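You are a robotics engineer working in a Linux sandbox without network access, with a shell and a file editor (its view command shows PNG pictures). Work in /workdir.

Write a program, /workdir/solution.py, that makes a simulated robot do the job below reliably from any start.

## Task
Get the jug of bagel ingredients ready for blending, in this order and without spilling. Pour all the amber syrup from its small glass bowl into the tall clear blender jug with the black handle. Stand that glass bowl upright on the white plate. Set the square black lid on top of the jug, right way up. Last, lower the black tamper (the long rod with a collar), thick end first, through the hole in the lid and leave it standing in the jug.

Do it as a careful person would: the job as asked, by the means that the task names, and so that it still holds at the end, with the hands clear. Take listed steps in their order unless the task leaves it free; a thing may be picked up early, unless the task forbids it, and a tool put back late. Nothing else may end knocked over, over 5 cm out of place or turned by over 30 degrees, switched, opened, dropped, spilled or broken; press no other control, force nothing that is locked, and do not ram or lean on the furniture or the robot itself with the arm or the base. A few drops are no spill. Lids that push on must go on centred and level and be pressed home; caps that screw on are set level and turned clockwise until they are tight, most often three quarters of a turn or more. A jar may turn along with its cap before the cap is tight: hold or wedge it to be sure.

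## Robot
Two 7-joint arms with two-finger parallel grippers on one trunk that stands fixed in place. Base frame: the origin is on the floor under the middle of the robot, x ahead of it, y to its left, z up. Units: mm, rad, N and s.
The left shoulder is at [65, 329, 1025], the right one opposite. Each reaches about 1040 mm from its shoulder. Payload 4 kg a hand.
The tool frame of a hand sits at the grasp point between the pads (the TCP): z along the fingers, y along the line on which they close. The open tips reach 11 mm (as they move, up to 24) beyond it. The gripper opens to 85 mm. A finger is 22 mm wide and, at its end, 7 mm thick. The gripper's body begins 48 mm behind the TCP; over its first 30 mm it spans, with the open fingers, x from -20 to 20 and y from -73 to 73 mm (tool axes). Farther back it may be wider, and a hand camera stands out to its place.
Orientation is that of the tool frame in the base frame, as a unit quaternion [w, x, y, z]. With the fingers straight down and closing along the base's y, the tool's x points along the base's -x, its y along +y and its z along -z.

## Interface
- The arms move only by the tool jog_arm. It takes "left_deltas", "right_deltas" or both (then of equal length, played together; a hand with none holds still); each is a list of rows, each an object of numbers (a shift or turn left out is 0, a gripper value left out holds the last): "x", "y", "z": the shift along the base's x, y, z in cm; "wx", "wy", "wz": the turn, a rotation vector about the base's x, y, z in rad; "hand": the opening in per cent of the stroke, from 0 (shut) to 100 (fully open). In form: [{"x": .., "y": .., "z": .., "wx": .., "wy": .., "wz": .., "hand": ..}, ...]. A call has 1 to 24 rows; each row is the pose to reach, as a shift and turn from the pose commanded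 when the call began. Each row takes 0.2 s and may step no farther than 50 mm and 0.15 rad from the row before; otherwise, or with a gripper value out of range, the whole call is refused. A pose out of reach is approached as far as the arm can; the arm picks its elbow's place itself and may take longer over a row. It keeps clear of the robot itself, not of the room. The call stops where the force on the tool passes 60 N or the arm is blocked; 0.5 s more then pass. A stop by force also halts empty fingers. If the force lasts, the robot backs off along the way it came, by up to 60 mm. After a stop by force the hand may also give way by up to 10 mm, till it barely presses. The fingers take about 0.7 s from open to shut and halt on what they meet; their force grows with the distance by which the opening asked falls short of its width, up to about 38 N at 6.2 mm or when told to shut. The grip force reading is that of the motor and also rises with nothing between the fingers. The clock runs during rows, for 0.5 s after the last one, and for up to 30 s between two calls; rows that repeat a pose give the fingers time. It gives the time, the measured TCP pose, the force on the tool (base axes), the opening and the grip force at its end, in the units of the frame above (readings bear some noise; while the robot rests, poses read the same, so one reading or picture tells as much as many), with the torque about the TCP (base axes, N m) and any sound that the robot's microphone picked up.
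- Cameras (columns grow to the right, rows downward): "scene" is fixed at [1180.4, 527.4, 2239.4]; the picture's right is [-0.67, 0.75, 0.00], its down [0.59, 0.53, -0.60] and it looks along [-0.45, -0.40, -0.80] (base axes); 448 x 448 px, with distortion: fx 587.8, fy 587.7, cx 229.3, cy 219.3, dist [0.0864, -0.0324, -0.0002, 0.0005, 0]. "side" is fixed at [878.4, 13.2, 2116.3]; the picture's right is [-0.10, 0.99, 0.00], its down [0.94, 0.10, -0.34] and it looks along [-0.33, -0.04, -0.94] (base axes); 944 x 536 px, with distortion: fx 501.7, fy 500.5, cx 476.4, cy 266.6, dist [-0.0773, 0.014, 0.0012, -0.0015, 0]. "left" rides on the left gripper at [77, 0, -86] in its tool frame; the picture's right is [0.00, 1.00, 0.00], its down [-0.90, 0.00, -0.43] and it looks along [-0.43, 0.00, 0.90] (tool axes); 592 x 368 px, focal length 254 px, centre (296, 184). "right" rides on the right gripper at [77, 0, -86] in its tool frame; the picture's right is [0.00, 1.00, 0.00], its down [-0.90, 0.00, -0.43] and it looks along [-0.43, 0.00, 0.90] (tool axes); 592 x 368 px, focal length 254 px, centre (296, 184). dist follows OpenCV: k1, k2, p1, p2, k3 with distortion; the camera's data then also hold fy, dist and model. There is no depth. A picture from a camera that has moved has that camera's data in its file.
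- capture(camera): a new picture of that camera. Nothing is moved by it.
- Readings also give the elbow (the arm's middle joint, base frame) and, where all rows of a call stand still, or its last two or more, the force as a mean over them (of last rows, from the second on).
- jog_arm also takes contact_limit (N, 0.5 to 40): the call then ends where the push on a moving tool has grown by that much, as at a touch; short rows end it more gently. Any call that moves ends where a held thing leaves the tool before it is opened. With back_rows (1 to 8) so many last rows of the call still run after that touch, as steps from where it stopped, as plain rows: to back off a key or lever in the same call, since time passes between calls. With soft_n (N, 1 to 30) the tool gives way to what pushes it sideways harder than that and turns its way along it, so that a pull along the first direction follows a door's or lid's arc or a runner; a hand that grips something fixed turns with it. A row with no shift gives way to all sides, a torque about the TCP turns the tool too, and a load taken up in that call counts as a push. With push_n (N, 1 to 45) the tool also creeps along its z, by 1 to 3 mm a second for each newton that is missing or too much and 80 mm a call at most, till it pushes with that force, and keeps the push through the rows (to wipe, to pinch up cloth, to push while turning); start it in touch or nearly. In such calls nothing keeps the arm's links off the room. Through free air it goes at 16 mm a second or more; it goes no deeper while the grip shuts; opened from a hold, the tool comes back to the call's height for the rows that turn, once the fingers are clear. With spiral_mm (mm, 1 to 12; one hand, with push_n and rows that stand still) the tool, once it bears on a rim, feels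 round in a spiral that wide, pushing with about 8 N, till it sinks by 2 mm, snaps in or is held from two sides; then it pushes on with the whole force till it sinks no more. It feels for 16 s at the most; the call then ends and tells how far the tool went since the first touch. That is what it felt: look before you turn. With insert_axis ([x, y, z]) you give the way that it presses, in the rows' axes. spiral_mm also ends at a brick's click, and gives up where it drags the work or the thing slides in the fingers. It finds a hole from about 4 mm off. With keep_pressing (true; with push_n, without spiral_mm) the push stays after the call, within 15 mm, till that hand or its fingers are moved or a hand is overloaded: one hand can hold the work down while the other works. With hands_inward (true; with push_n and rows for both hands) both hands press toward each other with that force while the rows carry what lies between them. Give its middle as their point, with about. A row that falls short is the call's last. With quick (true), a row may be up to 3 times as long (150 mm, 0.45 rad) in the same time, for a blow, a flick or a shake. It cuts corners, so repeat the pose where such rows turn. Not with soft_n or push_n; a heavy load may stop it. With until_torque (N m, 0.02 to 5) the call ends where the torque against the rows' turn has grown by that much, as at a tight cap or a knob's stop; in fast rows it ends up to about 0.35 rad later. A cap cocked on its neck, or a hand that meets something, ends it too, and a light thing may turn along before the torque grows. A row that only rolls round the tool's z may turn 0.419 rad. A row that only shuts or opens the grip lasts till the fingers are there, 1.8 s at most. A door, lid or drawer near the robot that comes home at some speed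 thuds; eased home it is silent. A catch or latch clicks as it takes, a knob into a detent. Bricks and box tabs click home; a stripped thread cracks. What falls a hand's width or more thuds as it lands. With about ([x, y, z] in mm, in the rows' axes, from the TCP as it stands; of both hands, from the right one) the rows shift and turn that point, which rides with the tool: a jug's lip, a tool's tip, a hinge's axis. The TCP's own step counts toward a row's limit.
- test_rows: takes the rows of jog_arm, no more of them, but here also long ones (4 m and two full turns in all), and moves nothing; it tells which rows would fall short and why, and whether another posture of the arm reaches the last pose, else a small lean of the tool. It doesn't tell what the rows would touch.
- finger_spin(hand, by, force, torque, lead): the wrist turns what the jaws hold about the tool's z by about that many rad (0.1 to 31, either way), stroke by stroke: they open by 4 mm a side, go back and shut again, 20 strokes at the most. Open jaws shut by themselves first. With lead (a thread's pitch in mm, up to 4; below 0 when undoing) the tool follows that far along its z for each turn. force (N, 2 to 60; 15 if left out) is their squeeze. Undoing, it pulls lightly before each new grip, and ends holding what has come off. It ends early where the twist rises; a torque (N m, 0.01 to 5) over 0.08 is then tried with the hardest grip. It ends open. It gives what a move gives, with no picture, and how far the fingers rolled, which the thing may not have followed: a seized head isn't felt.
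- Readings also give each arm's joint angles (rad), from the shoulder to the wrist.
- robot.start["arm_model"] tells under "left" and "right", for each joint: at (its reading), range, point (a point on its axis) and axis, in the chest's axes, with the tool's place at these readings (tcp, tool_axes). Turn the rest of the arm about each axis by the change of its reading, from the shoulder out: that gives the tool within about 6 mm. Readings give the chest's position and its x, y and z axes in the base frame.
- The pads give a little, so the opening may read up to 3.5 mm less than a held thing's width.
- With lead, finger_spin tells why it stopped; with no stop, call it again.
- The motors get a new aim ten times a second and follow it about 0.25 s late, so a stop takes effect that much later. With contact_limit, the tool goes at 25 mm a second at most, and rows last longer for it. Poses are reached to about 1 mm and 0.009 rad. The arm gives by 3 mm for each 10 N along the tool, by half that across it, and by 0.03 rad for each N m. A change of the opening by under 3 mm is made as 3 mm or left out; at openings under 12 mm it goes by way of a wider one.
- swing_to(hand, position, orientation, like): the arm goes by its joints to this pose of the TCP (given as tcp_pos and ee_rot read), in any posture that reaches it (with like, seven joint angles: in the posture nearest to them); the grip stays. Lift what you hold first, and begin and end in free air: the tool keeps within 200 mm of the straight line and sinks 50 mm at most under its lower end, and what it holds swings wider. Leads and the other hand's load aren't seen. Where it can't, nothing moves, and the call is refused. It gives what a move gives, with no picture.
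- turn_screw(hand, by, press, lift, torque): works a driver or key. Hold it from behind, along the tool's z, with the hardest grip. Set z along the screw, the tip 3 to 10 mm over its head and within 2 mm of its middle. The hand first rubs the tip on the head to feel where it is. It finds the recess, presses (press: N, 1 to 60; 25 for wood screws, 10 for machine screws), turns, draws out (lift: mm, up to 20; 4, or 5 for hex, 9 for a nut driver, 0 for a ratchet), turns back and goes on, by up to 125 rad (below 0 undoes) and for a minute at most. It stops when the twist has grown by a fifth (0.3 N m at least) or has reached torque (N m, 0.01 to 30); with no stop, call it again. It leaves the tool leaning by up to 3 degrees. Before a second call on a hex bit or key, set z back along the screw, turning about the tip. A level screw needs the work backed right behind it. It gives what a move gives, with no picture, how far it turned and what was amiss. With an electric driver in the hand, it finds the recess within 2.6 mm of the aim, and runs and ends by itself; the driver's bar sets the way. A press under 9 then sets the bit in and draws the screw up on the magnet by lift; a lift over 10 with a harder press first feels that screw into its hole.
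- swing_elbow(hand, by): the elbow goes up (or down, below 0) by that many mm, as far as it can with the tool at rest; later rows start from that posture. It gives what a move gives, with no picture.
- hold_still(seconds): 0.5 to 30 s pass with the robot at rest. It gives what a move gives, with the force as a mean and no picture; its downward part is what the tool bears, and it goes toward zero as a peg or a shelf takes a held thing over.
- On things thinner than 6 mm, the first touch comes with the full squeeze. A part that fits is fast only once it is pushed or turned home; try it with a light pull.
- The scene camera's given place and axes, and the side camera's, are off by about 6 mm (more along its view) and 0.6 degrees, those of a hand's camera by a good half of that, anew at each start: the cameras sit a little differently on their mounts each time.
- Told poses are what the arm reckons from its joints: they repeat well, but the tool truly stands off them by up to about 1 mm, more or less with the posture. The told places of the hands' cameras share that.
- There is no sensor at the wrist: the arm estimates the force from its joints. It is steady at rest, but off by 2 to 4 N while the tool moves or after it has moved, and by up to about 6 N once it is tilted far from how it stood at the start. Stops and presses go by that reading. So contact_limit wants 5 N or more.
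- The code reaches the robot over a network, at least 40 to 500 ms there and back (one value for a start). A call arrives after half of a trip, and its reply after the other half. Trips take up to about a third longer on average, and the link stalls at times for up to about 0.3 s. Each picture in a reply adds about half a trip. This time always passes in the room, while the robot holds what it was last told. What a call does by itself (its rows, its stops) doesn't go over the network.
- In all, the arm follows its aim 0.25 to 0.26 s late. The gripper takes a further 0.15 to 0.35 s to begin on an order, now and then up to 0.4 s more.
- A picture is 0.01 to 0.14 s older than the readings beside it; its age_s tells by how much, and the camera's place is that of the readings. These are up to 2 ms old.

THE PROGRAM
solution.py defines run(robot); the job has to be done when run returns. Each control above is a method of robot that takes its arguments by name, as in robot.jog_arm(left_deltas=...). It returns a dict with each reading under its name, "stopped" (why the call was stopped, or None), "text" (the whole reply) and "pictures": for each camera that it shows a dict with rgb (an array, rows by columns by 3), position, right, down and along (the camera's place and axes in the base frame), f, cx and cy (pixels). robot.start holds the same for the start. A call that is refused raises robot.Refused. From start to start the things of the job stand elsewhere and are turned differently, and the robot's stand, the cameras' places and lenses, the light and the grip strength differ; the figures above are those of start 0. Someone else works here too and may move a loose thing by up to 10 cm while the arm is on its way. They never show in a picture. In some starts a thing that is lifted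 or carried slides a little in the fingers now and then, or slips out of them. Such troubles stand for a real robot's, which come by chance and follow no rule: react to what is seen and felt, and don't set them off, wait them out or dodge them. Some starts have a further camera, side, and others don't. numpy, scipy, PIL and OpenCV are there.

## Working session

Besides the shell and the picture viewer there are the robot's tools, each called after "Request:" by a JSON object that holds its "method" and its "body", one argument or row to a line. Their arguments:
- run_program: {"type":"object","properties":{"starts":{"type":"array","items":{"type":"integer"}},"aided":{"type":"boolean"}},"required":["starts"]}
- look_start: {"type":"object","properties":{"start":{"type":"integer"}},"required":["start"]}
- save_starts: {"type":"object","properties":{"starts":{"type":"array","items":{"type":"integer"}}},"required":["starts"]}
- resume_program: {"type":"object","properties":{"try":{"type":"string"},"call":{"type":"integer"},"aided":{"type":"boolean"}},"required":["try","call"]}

Start 0 reads:
time_s: 0.0
left_tcp_pos: [373.6, 335.7, 1129.7]
left_ee_rot: [0.0, 0.0, 1.0, 0.0]
left_force: [0.0, 0.0, 0.0]
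left_torque: [0.0, 0.0, 0.0]
left_finger_gap: 85.3
left_finger_force: 0.1
left_joint angles: [1.765, -0.419, 1.26, 1.62, 0.4, 1.649, 2.642]
left_elbow: [102.1, 491.1, 1412.0]
right_tcp_pos: [373.7, -335.4, 1129.6]
right_ee_rot: [0.0, 0.0, 1.0, 0.0]
right_force: [0.0, 0.0, 0.0]
right_torque: [0.0, 0.0, 0.0]
right_finger_gap: 85.3
right_finger_force: 0.1
right_joint angles: [-1.227, 0.44, -1.775, 1.567, 0.433, 1.66, 2.615]
right_elbow: [105.9, -497.8, 1408.0]
chest position: [-0.1, -0.0, 1024.9]
chest axes: [[1.0, 0.0, 0.0], [0.0, 1.0, 0.0], [0.0, 0.0, 1.0]]
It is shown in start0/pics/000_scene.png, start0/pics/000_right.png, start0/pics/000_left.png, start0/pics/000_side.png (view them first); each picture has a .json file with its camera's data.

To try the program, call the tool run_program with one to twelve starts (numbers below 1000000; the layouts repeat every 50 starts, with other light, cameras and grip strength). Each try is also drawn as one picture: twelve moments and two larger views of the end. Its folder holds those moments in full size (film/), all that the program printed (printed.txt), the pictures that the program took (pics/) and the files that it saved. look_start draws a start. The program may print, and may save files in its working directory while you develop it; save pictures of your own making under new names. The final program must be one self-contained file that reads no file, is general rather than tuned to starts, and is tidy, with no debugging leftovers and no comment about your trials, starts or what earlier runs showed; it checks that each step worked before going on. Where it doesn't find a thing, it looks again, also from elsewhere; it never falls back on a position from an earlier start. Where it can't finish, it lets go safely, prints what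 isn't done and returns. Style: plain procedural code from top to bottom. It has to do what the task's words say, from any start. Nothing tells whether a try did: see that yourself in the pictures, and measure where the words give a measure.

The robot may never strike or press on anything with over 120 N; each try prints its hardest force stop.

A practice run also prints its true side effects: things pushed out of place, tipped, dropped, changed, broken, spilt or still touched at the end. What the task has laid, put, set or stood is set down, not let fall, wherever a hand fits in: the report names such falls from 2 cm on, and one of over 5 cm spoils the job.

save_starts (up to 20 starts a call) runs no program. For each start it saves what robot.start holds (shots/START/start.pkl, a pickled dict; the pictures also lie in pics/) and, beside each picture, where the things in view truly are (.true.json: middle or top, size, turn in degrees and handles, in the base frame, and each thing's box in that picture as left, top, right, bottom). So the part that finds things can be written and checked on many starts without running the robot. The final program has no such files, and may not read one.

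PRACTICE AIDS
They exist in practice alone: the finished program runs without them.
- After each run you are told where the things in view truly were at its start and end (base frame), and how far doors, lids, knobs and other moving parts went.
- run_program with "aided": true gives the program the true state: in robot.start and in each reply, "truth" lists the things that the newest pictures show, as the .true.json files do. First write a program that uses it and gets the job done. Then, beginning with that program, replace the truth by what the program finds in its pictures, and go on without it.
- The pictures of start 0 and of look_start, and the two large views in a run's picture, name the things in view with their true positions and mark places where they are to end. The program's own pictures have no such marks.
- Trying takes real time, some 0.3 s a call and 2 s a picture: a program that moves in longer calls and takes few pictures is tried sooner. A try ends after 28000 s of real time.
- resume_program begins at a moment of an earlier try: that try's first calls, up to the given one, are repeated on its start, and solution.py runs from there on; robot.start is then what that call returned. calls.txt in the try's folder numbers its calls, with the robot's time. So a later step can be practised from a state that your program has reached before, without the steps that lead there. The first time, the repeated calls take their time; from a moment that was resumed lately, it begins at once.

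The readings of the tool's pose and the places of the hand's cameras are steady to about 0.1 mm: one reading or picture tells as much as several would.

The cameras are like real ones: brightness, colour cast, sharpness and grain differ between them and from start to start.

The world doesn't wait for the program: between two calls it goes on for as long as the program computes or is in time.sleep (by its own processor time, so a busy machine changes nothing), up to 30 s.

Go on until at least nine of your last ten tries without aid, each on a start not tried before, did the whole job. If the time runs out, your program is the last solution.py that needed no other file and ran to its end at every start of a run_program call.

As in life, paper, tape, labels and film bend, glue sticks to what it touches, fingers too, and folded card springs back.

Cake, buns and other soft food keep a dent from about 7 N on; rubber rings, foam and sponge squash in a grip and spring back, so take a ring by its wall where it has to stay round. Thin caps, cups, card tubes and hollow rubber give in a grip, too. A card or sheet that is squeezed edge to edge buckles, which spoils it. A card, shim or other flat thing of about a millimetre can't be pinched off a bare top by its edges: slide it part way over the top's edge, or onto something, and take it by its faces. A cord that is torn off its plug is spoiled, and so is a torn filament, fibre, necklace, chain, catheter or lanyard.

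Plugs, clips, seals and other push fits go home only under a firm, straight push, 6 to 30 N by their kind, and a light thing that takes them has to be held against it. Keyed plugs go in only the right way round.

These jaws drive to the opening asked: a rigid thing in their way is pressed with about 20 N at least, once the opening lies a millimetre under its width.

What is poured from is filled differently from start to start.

```bash
cd /workdir; ls -laR . | head -50; cat start0/pics/*.json; nproc; free -g; python3 -c "import cv2, scipy, numpy; print(cv2.__version__, scipy.__version__, numpy.__version__)"; pip list 2>/dev/null
```

```text
.:
total 16
drwxr-xr-x  4 agent agent 4096 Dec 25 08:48 .
drwxr-xr-x 22 root  root  4096 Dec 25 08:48 ..
drwxr-xr-x  2 agent agent 4096 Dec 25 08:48 pics
drwxr-xr-x  3 agent agent 4096 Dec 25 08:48 start0

./pics:
total 8
drwxr-xr-x 2 agent agent 4096 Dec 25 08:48 .
drwxr-xr-x 4 agent agent 4096 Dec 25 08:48 ..

./start0:
total 12
drwxr-xr-x 3 agent agent 4096 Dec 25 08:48 .
drwxr-xr-x 4 agent agent 4096 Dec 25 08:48 ..
drwxr-xr-x 2 agent agent 4096 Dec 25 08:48 pics

./start0/pics:
total 1660
drwxr-xr-x 2 agent agent   4096 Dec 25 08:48 .
drwxr-xr-x 3 agent agent   4096 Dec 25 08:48 ..
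-rw-r--r-- 1 agent agent    193 Jan  1  1970 000_left.json
-rw-r--r-- 1 agent agent 298244 Jan  1  1970 000_left.png
-rw-r--r-- 1 agent agent    194 Jan  1  1970 000_right.json
-rw-r--r-- 1 agent agent 346493 Jan  1  1970 000_right.png
-rw-r--r-- 1 agent agent    275 Jan  1  1970 000_scene.json
-rw-r--r-- 1 agent agent 360070 Jan  1  1970 000_scene.png
-rw-r--r-- 1 agent agent    272 Jan  1  1970 000_side.json
-rw-r--r-- 1 agent agent 664332 Jan  1  1970 000_side.png
{"position": [296.6, 335.9, 1215.9], "right": [-0.0008, 1.0, 0.0003], "down": [0.9025, 0.0006, 0.4306], "along": [0.4306, 0.0006, -0.9025], "f": 253.8, "cx": 296.0, "cy": 184.0, "age_s": 0.043}{"position": [296.4, -335.2, 1215.4], "right": [-0.0004, 1.0, 0.0002], "down": [0.9026, 0.0003, 0.4306], "along": [0.4306, 0.0004, -0.9026], "f": 253.8, "cx": 296.0, "cy": 184.0, "age_s": 0.047}{"position": [1180.4, 527.4, 2239.4], "right": [-0.6665, 0.7455, 0.0], "down": [0.5946, 0.5317, -0.6031], "along": [-0.4496, -0.402, -0.7977], "f": 587.8, "cx": 229.3, "cy": 219.3, "fy": 587.7, "dist": [0.0864, -0.0324, -0.0002, 0.0005, 0], "model": "radial", "age_s": 0.085}{"position": [878.4, 13.2, 2116.3], "right": [-0.1046, 0.9945, 0.0], "down": [0.937, 0.0985, -0.3352], "along": [-0.3334, -0.0351, -0.9421], "f": 501.7, "cx": 476.4, "cy": 266.6, "fy": 500.5, "dist": [-0.0773, 0.014, 0.0012, -0.0015, 0], "model": "radial", "age_s": 0.119}2
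               total        used        free      shared  buff/cache   available
Mem:               3           0           3           0           0           3
Swap:              0           0           0
4.12.0 1.16.1 2.3.5
```

View /workdir/start0/pics/000_scene.png

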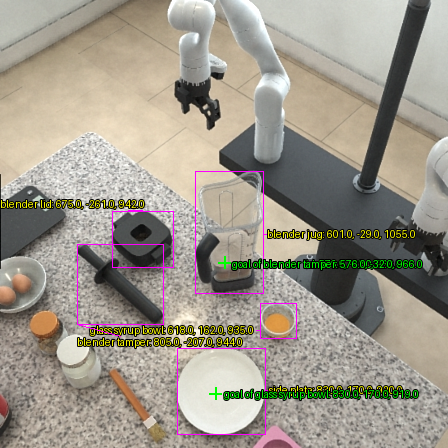

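View /workdir/start0/pics/000_side.png

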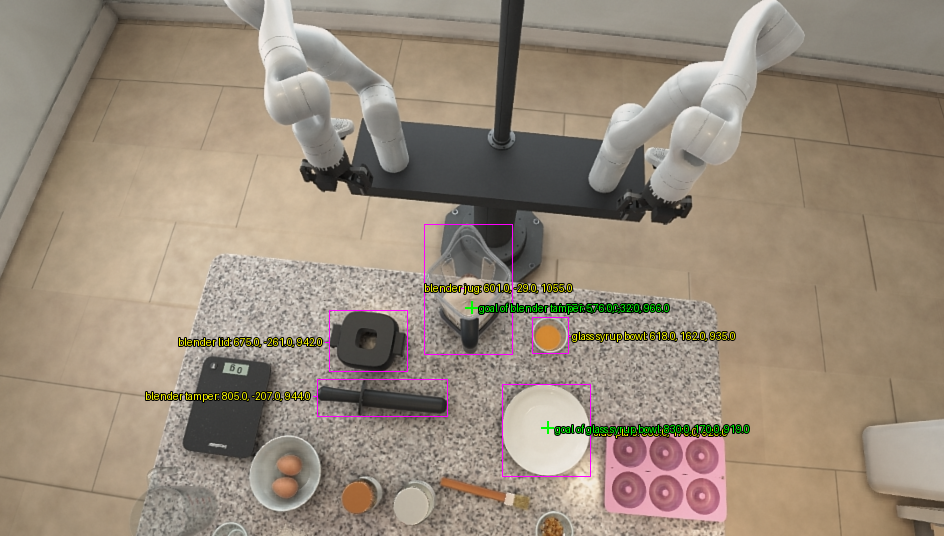

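View /workdir/start0/pics/000_left.png

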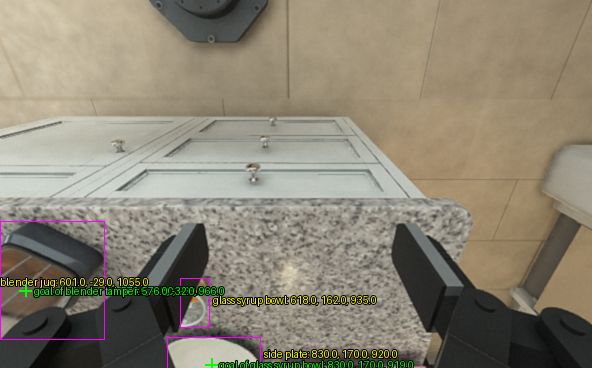

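View /workdir/start0/pics/000_right.png

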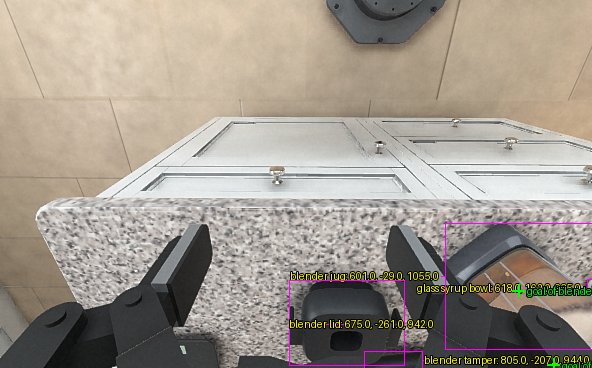

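Request:
{"method": "save_starts", "body": {
  "starts": [0,1,2,3,4,5,6,7,8,9,10,11,12,13,14,15,16,17,18,19]
}}

```text
shots/0: start.pkl, pics/000_scene.true.json, pics/000_right.true.json, pics/000_left.true.json, pics/000_side.true.json
shots/1: start.pkl, pics/000_scene.true.json, pics/000_right.true.json, pics/000_left.true.json, pics/000_side.true.json
shots/2: start.pkl, pics/000_scene.true.json, pics/000_right.true.json, pics/000_left.true.json, pics/000_side.true.json
shots/3: start.pkl, pics/000_scene.true.json, pics/000_right.true.json, pics/000_left.true.json, pics/000_side.true.json
shots/4: start.pkl, pics/000_scene.true.json, pics/000_right.true.json, pics/000_left.true.json, pics/000_side.true.json
shots/5: start.pkl, pics/000_scene.true.json, pics/000_right.true.json, pics/000_left.true.json, pics/000_side.true.json
shots/6: start.pkl, pics/000_scene.true.json, pics/000_right.true.json, pics/000_left.true.json, pics/000_side.true.json
shots/7: start.pkl, pics/000_scene.true.json, pics/000_right.true.json, pics/000_left.true.json, pics/000_side.true.json
shots/8: start.pkl, pics/000_scene.true.json, pics/000_right.true.json, pics/000_left.true.json, pics/000_side.true.json
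shots/9: start.pkl, pics/000_scene.true.json, pics/000_right.true.json, pics/000_left.true.json, pics/000_side.true.json
shots/10: start.pkl, pics/000_scene.true.json, pics/000_right.true.json, pics/000_left.true.json, pics/000_side.true.json
shots/11: start.pkl, pics/000_scene.true.json, pics/000_right.true.json, pics/000_left.true.json, pics/000_side.true.json
shots/12: start.pkl, pics/000_scene.true.json, pics/000_right.true.json, pics/000_left.true.json, pics/000_side.true.json
shots/13: start.pkl, pics/000_scene.true.json, pics/000_right.true.json, pics/000_left.true.json, pics/000_side.true.json
shots/14: start.pkl, pics/000_scene.true.json, pics/000_right.true.json, pics/000_left.true.json, pics/000_side.true.json
shots/15: start.pkl, pics/000_scene.true.json, pics/000_right.true.json, pics/000_left.true.json, pics/000_side.true.json
shots/16: start.pkl, pics/000_scene.true.json, pics/000_right.true.json, pics/000_left.true.json, pics/000_side.true.json
shots/17: start.pkl, pics/000_scene.true.json, pics/000_right.true.json, pics/000_left.true.json, pics/000_side.true.json
shots/18: start.pkl, pics/000_scene.true.json, pics/000_right.true.json, pics/000_left.true.json, pics/000_side.true.json
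shots/19: start.pkl, pics/000_scene.true.json, pics/000_right.true.json, pics/000_left.true.json, pics/000_side.true.json
```

```bash
cd /workdir; ls shots/0 shots/0/pics shots/1/pics; cat shots/0/pics/000_scene.true.json; echo; python3 -c "
import pickle
s=pickle.load(open('shots/0/start.pkl','rb'))
for k,v in s.items():
    if k=='pictures':
        for c,p in v.items(): print(c,{a:(b if a!='rgb' else b.shape) for a,b in p.items()})
    else: print(k,v)
"
```

```text
shots/0:
pics
start.pkl

shots/0/pics:
000_left.json
000_left.png
000_left.true.json
000_right.json
000_right.png
000_right.true.json
000_scene.json
000_scene.png
000_scene.true.json
000_side.json
000_side.png
000_side.true.json

shots/1/pics:
000_left.json
000_left.png
000_left.true.json
000_right.json
000_right.png
000_right.true.json
000_scene.json
000_scene.png
000_scene.true.json
000_side.json
000_side.png
000_side.true.json
{"time_s": 0.0, "things": [{"name": "glass syrup bowl", "centre": [618.0, 162.0, 935.0], "size": [84.0, 84.0, 50.0], "yaw": 173.0, "tilt": 0, "foot_top_z": [910.0, 960.0], "box": [260, 303, 296, 338]}, {"name": "blender jug", "centre": [601.0, -29.0, 1055.0], "size": [164.0, 164.0, 289.0], "yaw": 143.0, "tilt": 0, "foot_top_z": [910.0, 1199.0], "handles": [[683.0, -18.0, 1080.0]], "box": [195, 171, 263, 293]}, {"name": "side plate", "centre": [830.0, 170.0, 920.0], "size": [200.0, 197.0, 20.0], "yaw": -90.0, "tilt": 0, "foot_top_z": [910.0, 930.0], "box": [177, 348, 265, 434]}, {"name": "blender lid", "centre": [675.0, -261.0, 942.0], "size": [174.0, 128.0, 64.0], "yaw": -91.0, "tilt": 0, "foot_top_z": [910.0, 974.0], "box": [112, 211, 173, 267]}, {"name": "blender tamper", "centre": [805.0, -207.0, 944.0], "size": [80.0, 80.0, 295.0], "yaw": -142.0, "tilt": 83, "foot_top_z": [881.0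, 1007.0], "box": [77, 244, 163, 324]}]}
stopped None
text time_s: 0.0
left_tcp_pos: [373.6, 335.7, 1129.7]
left_ee_rot: [0.0, 0.0, 1.0, 0.0]
left_force: [0.0, 0.0, 0.0]
left_torque: [0.0, 0.0, 0.0]
left_finger_gap: 85.3
left_finger_force: 0.1
left_joint angles: [1.765, -0.419, 1.26, 1.62, 0.4, 1.649, 2.642]
left_elbow: [102.1, 491.1, 1412.0]
right_tcp_pos: [373.7, -335.4, 1129.6]
right_ee_rot: [0.0, 0.0, 1.0, 0.0]
right_force: [0.0, 0.0, 0.0]
right_torque: [0.0, 0.0, 0.0]
right_finger_gap: 85.3
right_finger_force: 0.1
right_joint angles: [-1.227, 0.44, -1.775, 1.567, 0.433, 1.66, 2.615]
right_elbow: [105.9, -497.8, 1408.0]
chest position: [-0.1, -0.0, 1024.9]
chest axes: [[1.0, 0.0, 0.0], [0.0, 1.0, 0.0], [0.0, 0.0, 1.0]]
time_s 0.0
left_tcp_pos [373.6, 335.7, 1129.7]
left_ee_rot [0.0, 0.0, 1.0, 0.0]
left_force [0.0, 0.0, 0.0]
left_torque [0.0, 0.0, 0.0]
left_finger_gap 85.3
left_finger_force 0.1
left_joint angles [1.765, -0.419, 1.26, 1.62, 0.4, 1.649, 2.642]
left_elbow [102.1, 491.1, 1412.0]
right_tcp_pos [373.7, -335.4, 1129.6]
right_ee_rot [0.0, 0.0, 1.0, 0.0]
right_force [0.0, 0.0, 0.0]
right_torque [0.0, 0.0, 0.0]
right_finger_gap 85.3
right_finger_force 0.1
right_joint angles [-1.227, 0.44, -1.775, 1.567, 0.433, 1.66, 2.615]
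right_elbow [105.9, -497.8, 1408.0]
chest position [-0.1, -0.0, 1024.9]
chest axes [[1.0, 0.0, 0.0], [0.0, 1.0, 0.0], [0.0, 0.0, 1.0]]
scene {'position': array([1180.4,  527.4, 2239.4]), 'right': array([-0.6665,  0.7455,  0.    ]), 'down': array([ 0.5946,  0.5317, -0.6031]), 'along': array([-0.4496, -0.402 , -0.7977]), 'f': 587.8, 'cx': 229.3, 'cy': 219.3, 'fy': 587.7, 'dist': array([ 0.0864, -0.0324, -0.0002,  0.0005,  0.    ]), 'model': 'radial', 'age_s': 0.085, 'rgb': (448, 448, 3)}
right {'position': array([ 296.4, -335.2, 1215.4]), 'right': array([-4.e-04,  1.e+00,  2.e-04]), 'down': array([9.026e-01, 3.000e-04, 4.306e-01]), 'along': array([ 4.306e-01,  4.000e-04, -9.026e-01]), 'f': 253.8, 'cx': 296.0, 'cy': 184.0, 'age_s': 0.047, 'rgb': (368, 592, 3)}
left {'position': array([ 296.6,  335.9, 1215.9]), 'right': array([-8.e-04,  1.e+00,  3.e-04]), 'down': array([9.025e-01, 6.000e-04, 4.306e-01]), 'along': array([ 4.306e-01,  6.000e-04, -9.025e-01]), 'f': 253.8, 'cx': 296.0, 'cy': 184.0, 'age_s': 0.043, 'rgb': (368, 592, 3)}
side {'position': array([ 878.4,   13.2, 2116.3]), 'right': array([-0.1046,  0.9945,  0.    ]), 'down': array([ 0.937 ,  0.0985, -0.3352]), 'along': array([-0.3334, -0.0351, -0.9421]), 'f': 501.7, 'cx': 476.4, 'cy': 266.6, 'fy': 500.5, 'dist': array([-0.0773,  0.014 ,  0.0012, -0.0015,  0.    ]), 'model': 'radial', 'age_s': 0.119, 'rgb': (536, 944, 3)}
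arm_model {'left': {'at': [1.76453, -0.41923, 1.25926, 1.62019, 0.39985, 1.65003, 2.64243], 'range': [[-3.05433, 3.05433], [-2.19911, 2.19911], [-3.05433, 3.05433], [0.03491, 2.53073], [-3.05433, 3.05433], [-2.04204, 2.04204], [-3.05433, 3.05433]], 'point': [[60.0, 330.0, -128.4], [65.3, 329.0, 0.0], [88.0, 411.8, 192.2], [101.5, 490.7, 386.8], [281.0, 386.2, 405.9], [373.6, 335.5, 414.3], [373.6, 335.5, 246.8]], 'axis': [[0.0, 0.0, -1.0], [0.9813, -0.1925, 0.0], [0.0784, 0.3994, 0.9134], [0.4682, 0.7942, -0.3875], [0.8752, -0.4771, 0.0796], [0.4786, 0.878, 0.0007], [0.0007, 0.0004, -1.0]], 'slides': [False, False, False, False, False, False, False], 'tcp': [373.7, 335.5, 104.8], 'tool_axes': [[-1.0, -0.0002, -0.0007], [-0.0002, 1.0, 0.0004], [0.0007, 0.0004, -1.0]]}, 'right': {'at': [-1.22766, 0.44, -1.77465, 1.56731, 0.43232, 1.65998, 2.6152], 'range': [[-3.05433, 3.05433], [-2.19911, 2.19911], [-3.05433, 3.05433], [0.03491, 2.53073], [-3.05433, 3.05433], [-2.04204, 2.04204], [-3.05433, 3.05433]], 'point': [[60.0, -330.0, -128.4], [54.9, -331.8, 0.0], [79.1, -418.3, 190.3], [106.1, -497.9, 383.3], [282.5, -388.6, 404.6], [373.6, -335.4, 414.1], [373.6, -335.3, 246.6]], 'axis': [[0.0, 0.0, 1.0], [0.9417, 0.3365, 0.0], [-0.1433, 0.4011, -0.9047], [-0.4888, 0.7662, 0.4172], [-0.861, -0.5006, -0.0894], [-0.5026, 0.8645, -0.0001], [-0.0003, 0.0, 1.0]], 'slides': [False, False, False, False, False, False, False], 'tcp': [373.6, -335.3, 104.6], 'tool_axes': [[-1.0, -0.0002, -0.0003], [-0.0002, 1.0, 0.0], [0.0003, 0.0, -1.0]]}}
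```

Request:
{"method": "save_starts", "body": {
  "starts": [20,21,22,23,24,25,26,27,28,29,30,31,32,33,34,35,36,37,38,39]
}}

```text
shots/20: start.pkl, pics/000_scene.true.json, pics/000_right.true.json, pics/000_left.true.json, pics/000_side.true.json
shots/21: start.pkl, pics/000_scene.true.json, pics/000_right.true.json, pics/000_left.true.json, pics/000_side.true.json
shots/22: start.pkl, pics/000_scene.true.json, pics/000_right.true.json, pics/000_left.true.json, pics/000_side.true.json
shots/23: start.pkl, pics/000_scene.true.json, pics/000_right.true.json, pics/000_left.true.json, pics/000_side.true.json
shots/24: start.pkl, pics/000_scene.true.json, pics/000_right.true.json, pics/000_left.true.json, pics/000_side.true.json
shots/25: start.pkl, pics/000_scene.true.json, pics/000_right.true.json, pics/000_left.true.json, pics/000_side.true.json
shots/26: start.pkl, pics/000_scene.true.json, pics/000_right.true.json, pics/000_left.true.json, pics/000_side.true.json
shots/27: start.pkl, pics/000_scene.true.json, pics/000_right.true.json, pics/000_left.true.json, pics/000_side.true.json
shots/28: start.pkl, pics/000_scene.true.json, pics/000_right.true.json, pics/000_left.true.json, pics/000_side.true.json
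shots/29: start.pkl, pics/000_scene.true.json, pics/000_right.true.json, pics/000_left.true.json, pics/000_side.true.json
shots/30: start.pkl, pics/000_scene.true.json, pics/000_right.true.json, pics/000_left.true.json, pics/000_side.true.json
shots/31: start.pkl, pics/000_scene.true.json, pics/000_right.true.json, pics/000_left.true.json, pics/000_side.true.json
shots/32: start.pkl, pics/000_scene.true.json, pics/000_right.true.json, pics/000_left.true.json, pics/000_side.true.json
shots/33: start.pkl, pics/000_scene.true.json, pics/000_right.true.json, pics/000_left.true.json, pics/000_side.true.json
shots/34: start.pkl, pics/000_scene.true.json, pics/000_right.true.json, pics/000_left.true.json, pics/000_side.true.json
shots/35: start.pkl, pics/000_scene.true.json, pics/000_right.true.json, pics/000_left.true.json, pics/000_side.true.json
shots/36: start.pkl, pics/000_scene.true.json, pics/000_right.true.json, pics/000_left.true.json, pics/000_side.true.json
shots/37: start.pkl, pics/000_scene.true.json, pics/000_right.true.json, pics/000_left.true.json, pics/000_side.true.json
shots/38: start.pkl, pics/000_scene.true.json, pics/000_right.true.json, pics/000_left.true.json, pics/000_side.true.json
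shots/39: start.pkl, pics/000_scene.true.json, pics/000_right.true.json, pics/000_left.true.json, pics/000_side.true.json
```

```bash
cd /workdir; cat > tab.py <<'E'
import pickle,json,glob,os,sys
for i in sorted(int(x) for x in os.listdir('shots')):
    s=pickle.load(open(f'shots/{i}/start.pkl','rb'))
    th={}
    for f in glob.glob(f'shots/{i}/pics/*.true.json'):
        for t in json.load(open(f))['things']: th[t['name']]=t
    p=s['pictures']
    print(i,'side' in p, p['scene']['position'],p['scene']['rgb'].shape[:2],p['scene']['f'],p['left']['rgb'].shape[:2],p['left']['f'],s['left_tcp_pos'],s['chest position'])
    for n in sorted(th):
        t=th[n]; print('    ',n[-8:],t['centre'],t['size'],t['yaw'],t['tilt'],t['foot_top_z'],t.get('handles',''))
E
python3 tab.py
```

```text
0 True [1180.4  527.4 2239.4] (448, 448) 587.8 (368, 592) 253.8 [373.6, 335.7, 1129.7] [-0.1, -0.0, 1024.9]
     nder jug [601.0, -29.0, 1055.0] [164.0, 164.0, 289.0] 143.0 0 [910.0, 1199.0] [[683.0, -18.0, 1080.0]]
     nder lid [675.0, -261.0, 942.0] [174.0, 128.0, 64.0] -91.0 0 [910.0, 974.0] 
     r tamper [805.0, -207.0, 944.0] [80.0, 80.0, 295.0] -142.0 83 [881.0, 1007.0] 
     rup bowl [618.0, 162.0, 935.0] [84.0, 84.0, 50.0] 173.0 0 [910.0, 960.0] 
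     de plate [830.0, 170.0, 920.0] [200.0, 197.0, 20.0] -90.0 0 [910.0, 930.0] 
1 True [1275.4  521.4 1739.3] (448, 448) 420.6 (368, 592) 253.8 [373.9, 335.3, 1129.6] [-0.1, -0.0, 1024.8]
     nder jug [569.0, -37.0, 1055.0] [164.0, 164.0, 289.0] -97.0 0 [910.0, 1199.0] [[519.0, 28.0, 1080.0]]
     nder lid [598.0, -366.0, 942.0] [174.0, 128.0, 64.0] -53.0 0 [910.0, 974.0] 
     r tamper [805.0, -207.0, 944.0] [80.0, 80.0, 295.0] -142.0 83 [881.0, 1007.0] 
     rup bowl [728.0, 382.0, 935.0] [84.0, 84.0, 50.0] 35.0 0 [910.0, 960.0] 
     de plate [830.0, 170.0, 920.0] [200.0, 197.0, 20.0] -90.0 0 [910.0, 930.0] 
2 True [1148.7  -26.4 1981.9] (448, 448) 389.4 (368, 592) 253.8 [373.7, 335.4, 1129.4] [-0.1, -0.1, 1024.8]
     nder jug [581.0, -22.0, 1055.0] [164.0, 164.0, 289.0] -170.0 0 [910.0, 1199.0] [[628.0, 45.0, 1080.0]]
     nder lid [587.0, -289.0, 942.0] [174.0, 128.0, 64.0] 62.0 0 [910.0, 974.0] 
     r tamper [805.0, -207.0, 944.0] [80.0, 80.0, 295.0] -142.0 83 [881.0, 1007.0] 
     rup bowl [607.0, 295.0, 935.0] [84.0, 84.0, 50.0] 151.0 0 [910.0, 960.0] 
     de plate [830.0, 170.0, 920.0] [200.0, 197.0, 20.0] -90.0 0 [910.0, 930.0] 
3 True [ 668.2 -615.7 1962.2] (448, 448) 421.7 (368, 592) 253.8 [373.6, 335.5, 1129.3] [-0.0, -0.1, 1024.8]
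     nder jug [609.0, -27.0, 1055.0] [164.0, 164.0, 289.0] 173.0 0 [910.0, 1199.0] [[674.0, 24.0, 1080.0]]
     nder lid [585.0, -334.0, 942.0] [174.0, 128.0, 64.0] 163.0 0 [910.0, 974.0] 
     r tamper [805.0, -207.0, 944.0] [80.0, 80.0, 295.0] -142.0 83 [881.0, 1007.0] 
     rup bowl [651.0, 424.0, 935.0] [84.0, 84.0, 50.0] -120.0 0 [910.0, 960.0] 
     de plate [830.0, 170.0, 920.0] [200.0, 197.0, 20.0] -90.0 0 [910.0, 930.0] 
4 True [1233.5  186.1 1928.6] (448, 448) 385.1 (368, 592) 253.8 [373.3, 335.7, 1129.5] [-0.1, -0.0, 1025.0]
     nder jug [588.0, 14.0, 1055.0] [164.0, 164.0, 289.0] 90.0 0 [910.0, 1199.0] [[647.0, -44.0, 1080.0]]
     nder lid [606.0, -288.0, 942.0] [174.0, 128.0, 64.0] 112.0 0 [910.0, 974.0] 
     r tamper [805.0, -107.0, 944.0] [80.0, 80.0, 295.0] -142.0 83 [881.0, 1007.0] 
     rup bowl [635.0, 231.0, 935.0] [84.0, 84.0, 50.0] 126.0 0 [910.0, 960.0] 
     de plate [830.0, 270.0, 920.0] [200.0, 197.0, 20.0] -90.0 0 [910.0, 930.0] 
5 True [ 620.   555.1 1940.2] (448, 448) 423.8 (368, 592) 253.8 [373.7, 335.7, 1129.6] [0.1, -0.1, 1024.8]
     nder jug [573.0, -111.0, 1055.0] [164.0, 164.0, 289.0] 89.0 0 [910.0, 1199.0] [[630.0, -170.0, 1080.0]]
     nder lid [556.0, -458.0, 942.0] [174.0, 128.0, 64.0] -14.0 0 [910.0, 974.0] 
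     r tamper [805.0, -307.0, 944.0] [80.0, 80.0, 295.0] -142.0 83 [881.0, 1007.0] 
     rup bowl [536.0, 267.0, 935.0] [84.0, 84.0, 50.0] -83.0 0 [910.0, 960.0] 
     de plate [830.0, 70.0, 920.0] [200.0, 197.0, 20.0] -90.0 0 [910.0, 930.0] 
6 True [1532.4 -221.  2067.1] (448, 448) 598.6 (368, 592) 253.8 [374.2, 335.2, 1129.4] [-0.0, -0.2, 1024.7]
     nder jug [589.0, 90.0, 1055.0] [164.0, 164.0, 289.0] 178.0 0 [910.0, 1199.0] [[649.0, 147.0, 1080.0]]
     nder lid [544.0, -199.0, 942.0] [174.0, 128.0, 64.0] 169.0 0 [910.0, 974.0] 
     r tamper [755.0, -57.0, 944.0] [80.0, 80.0, 295.0] -142.0 83 [881.0, 1007.0] 
     rup bowl [536.0, 256.0, 935.0] [84.0, 84.0, 50.0] 147.0 0 [910.0, 960.0] Traceback (most recent call last):
  File "/workdir/tab.py", line 10, in <module>
    t=th[n]; print('    ',n[-8:],t['centre'],t['size'],t['yaw'],t['tilt'],t['foot_top_z'],t.get('handles',''))
                                             ~^^^^^^^^
KeyError: 'size'
```

```bash
cd /workdir; cat shots/6/pics/*.true.json; echo; cat > tab.py <<'E'
import pickle,json,glob,os,sys
for i in sorted(int(x) for x in os.listdir('shots')):
    s=pickle.load(open(f'shots/{i}/start.pkl','rb'))
    th={}
    for f in glob.glob(f'shots/{i}/pics/*.true.json'):
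        for t in json.load(open(f))['things']:
            if 'size' in t or t['name'] not in th: th[t['name']]=t
    p=s['pictures']
    o=f"{i} {'S' if 'side' in p else '-'} cam{p['scene']['position'].round().astype(int).tolist()} f{p['scene']['f']:.0f} "
    for n in sorted(th):
        t=th[n]; o+=f"{n[-4:]}{[int(v) for v in t.get('centre',[])]}y{t.get('yaw')} "
        if 'handles' in t: o+=f"h{[int(v) for v in t['handles'][0][:2]]} "
    print(o.replace(', ',','), {tuple(t.get('size',[]))[0:1] for t in th.values()}-{(164.,),(174.,),(80.,),(84.,),(200.,)} or '')
E
python3 tab.py
```

```text
{"time_s": 0.0, "things": [{"name": "glass syrup bowl", "centre": [536.0, 256.0, 935.0], "size": [84.0, 84.0, 50.0], "yaw": 147.0, "tilt": 0, "foot_top_z": [910.0, 960.0], "box": [205, 226, 268, 286]}, {"name": "blender jug", "centre": [589.0, 90.0, 1055.0], "size": [164.0, 164.0, 289.0], "yaw": 178.0, "tilt": 0, "foot_top_z": [910.0, 1199.0], "handles": [[649.0, 147.0, 1080.0]], "box": [0, 226, 161, 345]}, {"name": "side plate", "centre": [780.0, 320.0, 920.0], "size": [200.0, 197.0, 20.0], "yaw": -90.0, "tilt": 0, "foot_top_z": [910.0, 930.0], "box": [233, 316, 342, 362]}, {"name": "blender lid", "centre": [544.0, -199.0, 942.0], "size": [174.0, 128.0, 64.0], "yaw": 169.0, "tilt": 0, "foot_top_z": [910.0, 974.0]}, {"name": "blender tamper", "centre": [755.0, -57.0, 944.0], "size": [80.0, 80.0, 295.0], "yaw": -142.0, "tilt": 83, "foot_top_z": [881.0, 1007.0]}, {"name": "kitchen scale tare button", "centre": [724.0, -475.0, 929.0], "handles": [[724.0, -475.0, 931.0]], "moves": "slides", "axis": [0.0, 0.0, -1.0], "now": -0.0, "shut_open": [0.0, 2.0]}]}{"time_s": 0.0, "things": [{"name": "glass syrup bowl", "centre": [536.0, 256.0, 935.0], "size": [84.0, 84.0, 50.0], "yaw": 147.0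, "tilt": 0, "foot_top_z": [910.0, 960.0]}, {"name": "blender jug", "centre": [589.0, 90.0, 1055.0], "size": [164.0, 164.0, 289.0], "yaw": 178.0, "tilt": 0, "foot_top_z": [910.0, 1199.0], "handles": [[649.0, 147.0, 1080.0]], "box": [515, 229, 592, 352]}, {"name": "side plate", "centre": [780.0, 320.0, 920.0], "size": [200.0, 197.0, 20.0], "yaw": -90.0, "tilt": 0, "foot_top_z": [910.0, 930.0]}, {"name": "blender lid", "centre": [544.0, -199.0, 942.0], "size": [174.0, 128.0, 64.0], "yaw": 169.0, "tilt": 0, "foot_top_z": [910.0, 974.0], "box": [341, 204, 463, 321]}, {"name": "blender tamper", "centre": [755.0, -57.0, 944.0], "size": [80.0, 80.0, 295.0], "yaw": -142.0, "tilt": 83, "foot_top_z": [881.0, 1007.0], "box": [374, 348, 433, 368]}, {"name": "kitchen scale tare button", "centre": [724.0, -475.0, 929.0], "handles": [[724.0, -475.0, 931.0]], "moves": "slides", "axis": [0.0, 0.0, -1.0], "now": -0.0, "shut_open": [0.0, 2.0], "box": [210, 334, 220, 341]}]}{"time_s": 0.0, "things": [{"name": "glass syrup bowl", "centre": [536.0, 256.0, 935.0], "size": [84.0, 84.0, 50.0], "yaw": 147.0, "tilt": 0, "foot_top_z": [910.0, 960.0], "box": [293, 265, 326, 296]}, {"name": "blender jug", "centre": [589.0, 90.0, 1055.0], "size": [164.0, 164.0, 289.0], "yaw": 178.0, "tilt": 0, "foot_top_z": [910.0, 1199.0], "handles": [[649.0, 147.0, 1080.0]], "box": [204, 204, 296, 333]}, {"name": "side plate", "centre": [780.0, 320.0, 920.0], "size": [200.0, 197.0, 20.0], "yaw": -90.0, "tilt": 0, "foot_top_z": [910.0, 930.0], "box": [328, 320, 417, 392]}, {"name": "blender lid", "centre": [544.0, -199.0, 942.0], "size": [174.0, 128.0, 64.0], "yaw": 169.0, "tilt": 0, "foot_top_z": [910.0, 974.0], "box": [105, 285, 162, 349]}, {"name": "blender tamper", "centre": [755.0, -57.0, 944.0], "size": [80.0,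 80.0, 295.0], "yaw": -142.0, "tilt": 83, "foot_top_z": [881.0, 1007.0], "box": [144, 358, 275, 399]}, {"name": "kitchen scale tare button", "centre": [724.0, -475.0, 929.0], "handles": [[724.0, -475.0, 931.0]], "moves": "slides", "axis": [0.0, 0.0, -1.0], "now": -0.0, "shut_open": [0.0, 2.0], "box": [10, 408, 20, 417]}]}{"time_s": 0.0, "things": [{"name": "glass syrup bowl", "centre": [536.0, 256.0, 935.0], "size": [84.0, 84.0, 50.0], "yaw": 147.0, "tilt": 0, "foot_top_z": [910.0, 960.0], "box": [558, 246, 599, 288]}, {"name": "blender jug", "centre": [589.0, 90.0, 1055.0], "size": [164.0, 164.0, 289.0], "yaw": 178.0, "tilt": 0, "foot_top_z": [910.0, 1199.0], "handles": [[649.0, 147.0, 1080.0]], "box": [441, 246, 562, 340]}, {"name": "side plate", "centre": [780.0, 320.0, 920.0], "size": [200.0, 197.0, 20.0], "yaw": -90.0, "tilt": 0, "foot_top_z": [910.0, 930.0], "box": [588, 328, 686, 427]}, {"name": "blender lid", "centre": [544.0, -199.0, 942.0], "size": [174.0, 128.0, 64.0], "yaw": 169.0, "tilt": 0, "foot_top_z": [910.0, 974.0], "box": [326, 281, 395, 370]}, {"name": "blender tamper", "centre": [755.0, -57.0, 944.0], "size": [80.0, 80.0, 295.0], "yaw": -142.0, "tilt": 83, "foot_top_z": [881.0, 1007.0], "box": [380, 384, 526, 439]}, {"name": "kitchen scale tare button", "centre": [724.0, -475.0, 929.0], "handles": [[724.0, -475.0, 931.0]], "moves": "slides", "axis": [0.0, 0.0, -1.0], "now": -0.0, "shut_open": [0.0, 2.0], "box": [244, 441, 253, 450]}]}
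0 S cam[1180,527,2239] f588  jug[601,-29,1055]y143.0 h[683,-18]  lid[675,-261,942]y-91.0 mper[805,-207,944]y-142.0 bowl[618,162,935]y173.0 late[830,170,920]y-90.0  
1 S cam[1275,521,1739] f421  jug[569,-37,1055]y-97.0 h[519,28]  lid[598,-366,942]y-53.0 mper[805,-207,944]y-142.0 bowl[728,382,935]y35.0 late[830,170,920]y-90.0  
2 S cam[1149,-26,1982] f389  jug[581,-22,1055]y-170.0 h[628,45]  lid[587,-289,942]y62.0 mper[805,-207,944]y-142.0 bowl[607,295,935]y151.0 late[830,170,920]y-90.0  
3 S cam[668,-616,1962] f422  jug[609,-27,1055]y173.0 h[674,24]  lid[585,-334,942]y163.0 mper[805,-207,944]y-142.0 bowl[651,424,935]y-120.0 late[830,170,920]y-90.0  
4 S cam[1234,186,1929] f385  jug[588,14,1055]y90.0 h[647,-44]  lid[606,-288,942]y112.0 mper[805,-107,944]y-142.0 bowl[635,231,935]y126.0 late[830,270,920]y-90.0  
5 S cam[620,555,1940] f424  jug[573,-111,1055]y89.0 h[630,-170]  lid[556,-458,942]y-14.0 mper[805,-307,944]y-142.0 bowl[536,267,935]y-83.0 late[830,70,920]y-90.0  
6 S cam[1532,-221,2067] f599  jug[589,90,1055]y178.0 h[649,147]  lid[544,-199,942]y169.0 mper[755,-57,944]y-142.0 bowl[536,256,935]y147.0 tton[724,-475,929]yNone h[724,-475] late[780,320,920]y-90.0  {()}
7 S cam[1201,196,1880] f386  jug[536,-38,1055]y-15.0 h[464,-79]  lid[530,-253,942]y91.0 mper[755,-157,944]y-142.0 bowl[571,343,935]y-139.0 late[780,220,920]y-90.0  
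8 S cam[1316,-117,1790] f409  jug[544,-23,1055]y18.0 h[507,-96]  lid[535,-303,942]y-112.0 mper[755,-157,944]y-142.0 bowl[567,205,935]y18.0 late[780,220,920]y-90.0  
9 S cam[1108,486,1783] f391  jug[560,-48,1055]y-170.0 h[607,20]  lid[585,-313,942]y102.0 mper[805,-207,944]y-142.0 bowl[553,258,935]y25.0 late[830,170,920]y-90.0  
10 S cam[728,-808,2226] f599  jug[562,-2,1055]y-92.0 h[505,58]  lid[512,-288,942]y-50.0 mper[755,-157,944]y-142.0 bowl[481,336,935]y-168.0 late[780,220,920]y-90.0  
11 S cam[1328,-101,1770] f406  jug[576,-118,1055]y-6.0 h[513,-171]  lid[522,-354,942]y-55.0 mper[755,-257,944]y-142.0 bowl[561,60,935]y-158.0 late[780,120,920]y-90.0  
12 S cam[1325,120,1679] f396  jug[518,-88,1055]y-9.0 h[451,-136]  lid[454,-359,942]y114.0 mper[705,-207,944]y-142.0 bowl[496,303,935]y-84.0 late[730,170,920]y-90.0  
13 S cam[1021,-590,1858] f378  jug[590,-48,1055]y135.0 h[672,-48]  lid[635,-314,942]y138.0 mper[805,-207,944]y-142.0 bowl[643,307,935]y-93.0 late[830,170,920]y-90.0  
14 S cam[1029,602,1864] f409  jug[543,37,1055]y-118.0 h[519,116]  lid[517,-325,942]y-130.0 mper[755,-157,944]y-142.0 bowl[487,415,935]y174.0 late[780,220,920]y-90.0  
15 S cam[933,-556,1943] f384  jug[519,-1,1055]y-65.0 h[441,26]  lid[582,-353,942]y-142.0 mper[755,-207,944]y-142.0 bowl[579,283,935]y-30.0 late[780,170,920]y-90.0  
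16 S cam[722,569,1993] f417  jug[544,-38,1055]y-14.0 h[474,-81]  lid[454,-288,942]y-123.0 mper[705,-157,944]y-142.0 bowl[572,400,935]y145.0 tton[674,-575,929]yNone h[674,-575] late[730,220,920]y-90.0  {()}
17 S cam[1200,318,1855] f388  jug[592,-47,1055]y-168.0 h[636,22]  lid[622,-345,942]y-79.0 mper[805,-207,944]y-142.0 bowl[653,185,935]y-156.0 late[830,170,920]y-90.0  
18 S cam[1204,-530,2213] f550  jug[590,35,1055]y120.0 h[669,14]  lid[626,-237,942]y-147.0 mper[805,-107,944]y-142.0 bowl[532,328,935]y-115.0 late[830,270,920]y-90.0  
19 S cam[550,616,1860] f416  jug[625,-73,1055]y-98.0 h[575,-7]  lid[572,-318,942]y-40.0 mper[805,-207,944]y-142.0 bowl[669,197,935]y102.0 late[830,170,920]y-90.0  
20 S cam[1393,-56,1863] f404  jug[576,-58,1055]y-53.0 h[494,-47]  lid[609,-371,942]y-136.0 mper[805,-207,944]y-142.0 bowl[704,389,935]y-150.0 late[830,170,920]y-90.0  
21 S cam[1128,209,1979] f376  jug[617,52,1055]y157.0 h[693,83]  lid[690,-272,942]y-1.0 mper[855,-157,944]y-142.0 bowl[571,267,935]y114.0 late[880,220,920]y-90.0  
22 S cam[1204,-589,1668] f377  jug[552,-70,1055]y-77.0 h[483,-26]  lid[589,-317,942]y121.0 mper[805,-207,944]y-142.0 bowl[553,252,935]y-161.0 late[830,170,920]y-90.0  
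23 S cam[1124,-572,1758] f371  jug[561,-77,1055]y-11.0 h[492,-123]  lid[584,-295,942]y-60.0 mper[805,-207,944]y-142.0 bowl[565,109,935]y-52.0 late[830,170,920]y-90.0  
24 S cam[796,-571,2001] f401  jug[563,-37,1055]y-122.0 h[544,43]  lid[644,-396,942]y178.0 mper[805,-207,944]y-142.0 bowl[543,250,935]y-2.0 late[830,170,920]y-90.0  
25 S cam[1052,-870,2070] f556  jug[524,-29,1055]y-61.0 h[445,-6]  lid[590,-336,942]y170.0 mper[755,-207,944]y-142.0 bowl[473,342,935]y-106.0 late[780,170,920]y-90.0  
26 S cam[740,-649,1998] f408  jug[529,-135,1055]y-27.0 h[450,-160]  lid[597,-442,942]y-90.0 mper[755,-257,944]y-142.0 bowl[522,259,935]y155.0 late[780,120,920]y-90.0  
27 S cam[1285,-765,2052] f579  jug[544,-33,1055]y57.0 h[561,-114]  lid[534,-336,942]y-131.0 mper[755,-157,944]y-142.0 bowl[542,367,935]y63.0 late[780,220,920]y-90.0  
28 S cam[1579,-119,2022] f585  jug[579,60,1055]y67.0 h[610,-16]  lid[553,-204,942]y11.0 mper[755,-57,944]y-142.0 bowl[498,347,935]y-112.0 tton[724,-475,929]yNone h[724,-475] late[780,320,920]y-90.0  {()}
29 S cam[757,-756,1835] f381  jug[547,-21,1055]y-95.0 h[494,42]  lid[588,-350,942]y109.0 mper[805,-207,944]y-142.0 bowl[720,370,935]y83.0 late[830,170,920]y-90.0  
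30 S cam[1284,-226,1820] f413  jug[561,-126,1055]y70.0 h[595,-201]  lid[560,-345,942]y-4.0 mper[755,-257,944]y-142.0 bowl[549,104,935]y-148.0 late[780,120,920]y-90.0  
31 S cam[1312,-209,1877] f412  jug[623,-27,1055]y176.0 h[685,27]  lid[680,-308,942]y54.0 mper[855,-157,944]y-142.0 bowl[588,121,935]y-1.0 late[880,220,920]y-90.0  
32 S cam[1467,-357,2175] f551  jug[598,30,1055]y7.0 h[547,-35]  lid[691,-271,942]y73.0 mper[855,-157,944]y-142.0 bowl[652,410,935]y180.0 late[880,220,920]y-90.0  
33 S cam[940,-1036,2006] f553  jug[580,-69,1055]y166.0 h[651,-27]  lid[646,-389,942]y-1.0 mper[805,-207,944]y-142.0 bowl[709,407,935]y109.0 late[830,170,920]y-90.0  
34 S cam[998,415,1997] f401  jug[560,-141,1055]y38.0 h[550,-223]  lid[608,-405,942]y-94.0 mper[755,-257,944]y-142.0 bowl[541,355,935]y-75.0 late[780,120,920]y-90.0  
35 S cam[1182,-75,1949] f406  jug[526,-90,1055]y-79.0 h[458,-43]  lid[539,-301,942]y-19.0 mper[755,-257,944]y-142.0 bowl[554,281,935]y178.0 late[780,120,920]y-90.0  
36 S cam[1128,-288,1951] f391  jug[566,-50,1055]y-82.0 h[500,0]  lid[566,-270,942]y54.0 mper[805,-207,944]y-142.0 bowl[559,298,935]y50.0 late[830,170,920]y-90.0  
37 S cam[1350,29,1833] f398  jug[575,-95,1055]y152.0 h[654,-71]  lid[598,-374,942]y-38.0 mper[805,-307,944]y-142.0 bowl[632,257,935]y72.0 late[830,70,920]y-90.0  
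38 S cam[1086,-1023,2011] f537  jug[604,-53,1055]y-158.0 h[636,23]  lid[590,-399,942]y139.0 mper[805,-307,944]y-142.0 bowl[691,316,935]y133.0 late[830,70,920]y-90.0  
39 S cam[1210,266,1783] f398  jug[562,2,1055]y0.0 h[504,-56]  lid[485,-324,942]y-36.0 mper[705,-157,944]y-142.0 bowl[467,252,935]y121.0 tton[674,-575,929]yNone h[674,-575] late[730,220,920]y-90.0  {()}
```

```bash
cd /workdir; mkdir -p v; cat > mont.py <<'E'
import cv2,sys,numpy as np
def mont(files,out,cols,scale=1.0):
    ims=[cv2.imread(f) if isinstance(f,str) else f for f in files]
    ims=[cv2.resize(i,None,fx=scale,fy=scale,interpolation=cv2.INTER_AREA if scale<1 else cv2.INTER_CUBIC) for i in ims]
    h=max(i.shape[0] for i in ims);w=max(i.shape[1] for i in ims)
    rows=(len(ims)+cols-1)//cols
    M=np.zeros((rows*h,cols*w,3),np.uint8)
    for k,i in enumerate(ims):
        M[k//cols*h:k//cols*h+i.shape[0],k%cols*w:k%cols*w+i.shape[1]]=i
    cv2.imwrite(out,M)
if __name__=='__main__':
    mont(sys.argv[4:],sys.argv[1],int(sys.argv[2]),float(sys.argv[3]))
E
python3 mont.py v/a.png 4 1 $(for i in $(seq 0 11); do echo shots/$i/pics/000_scene.png; done); python3 mont.py v/b.png 2 1 $(for i in 1 2 3 4; do echo shots/$i/pics/000_side.png; done)
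```

```text
(no output)
```

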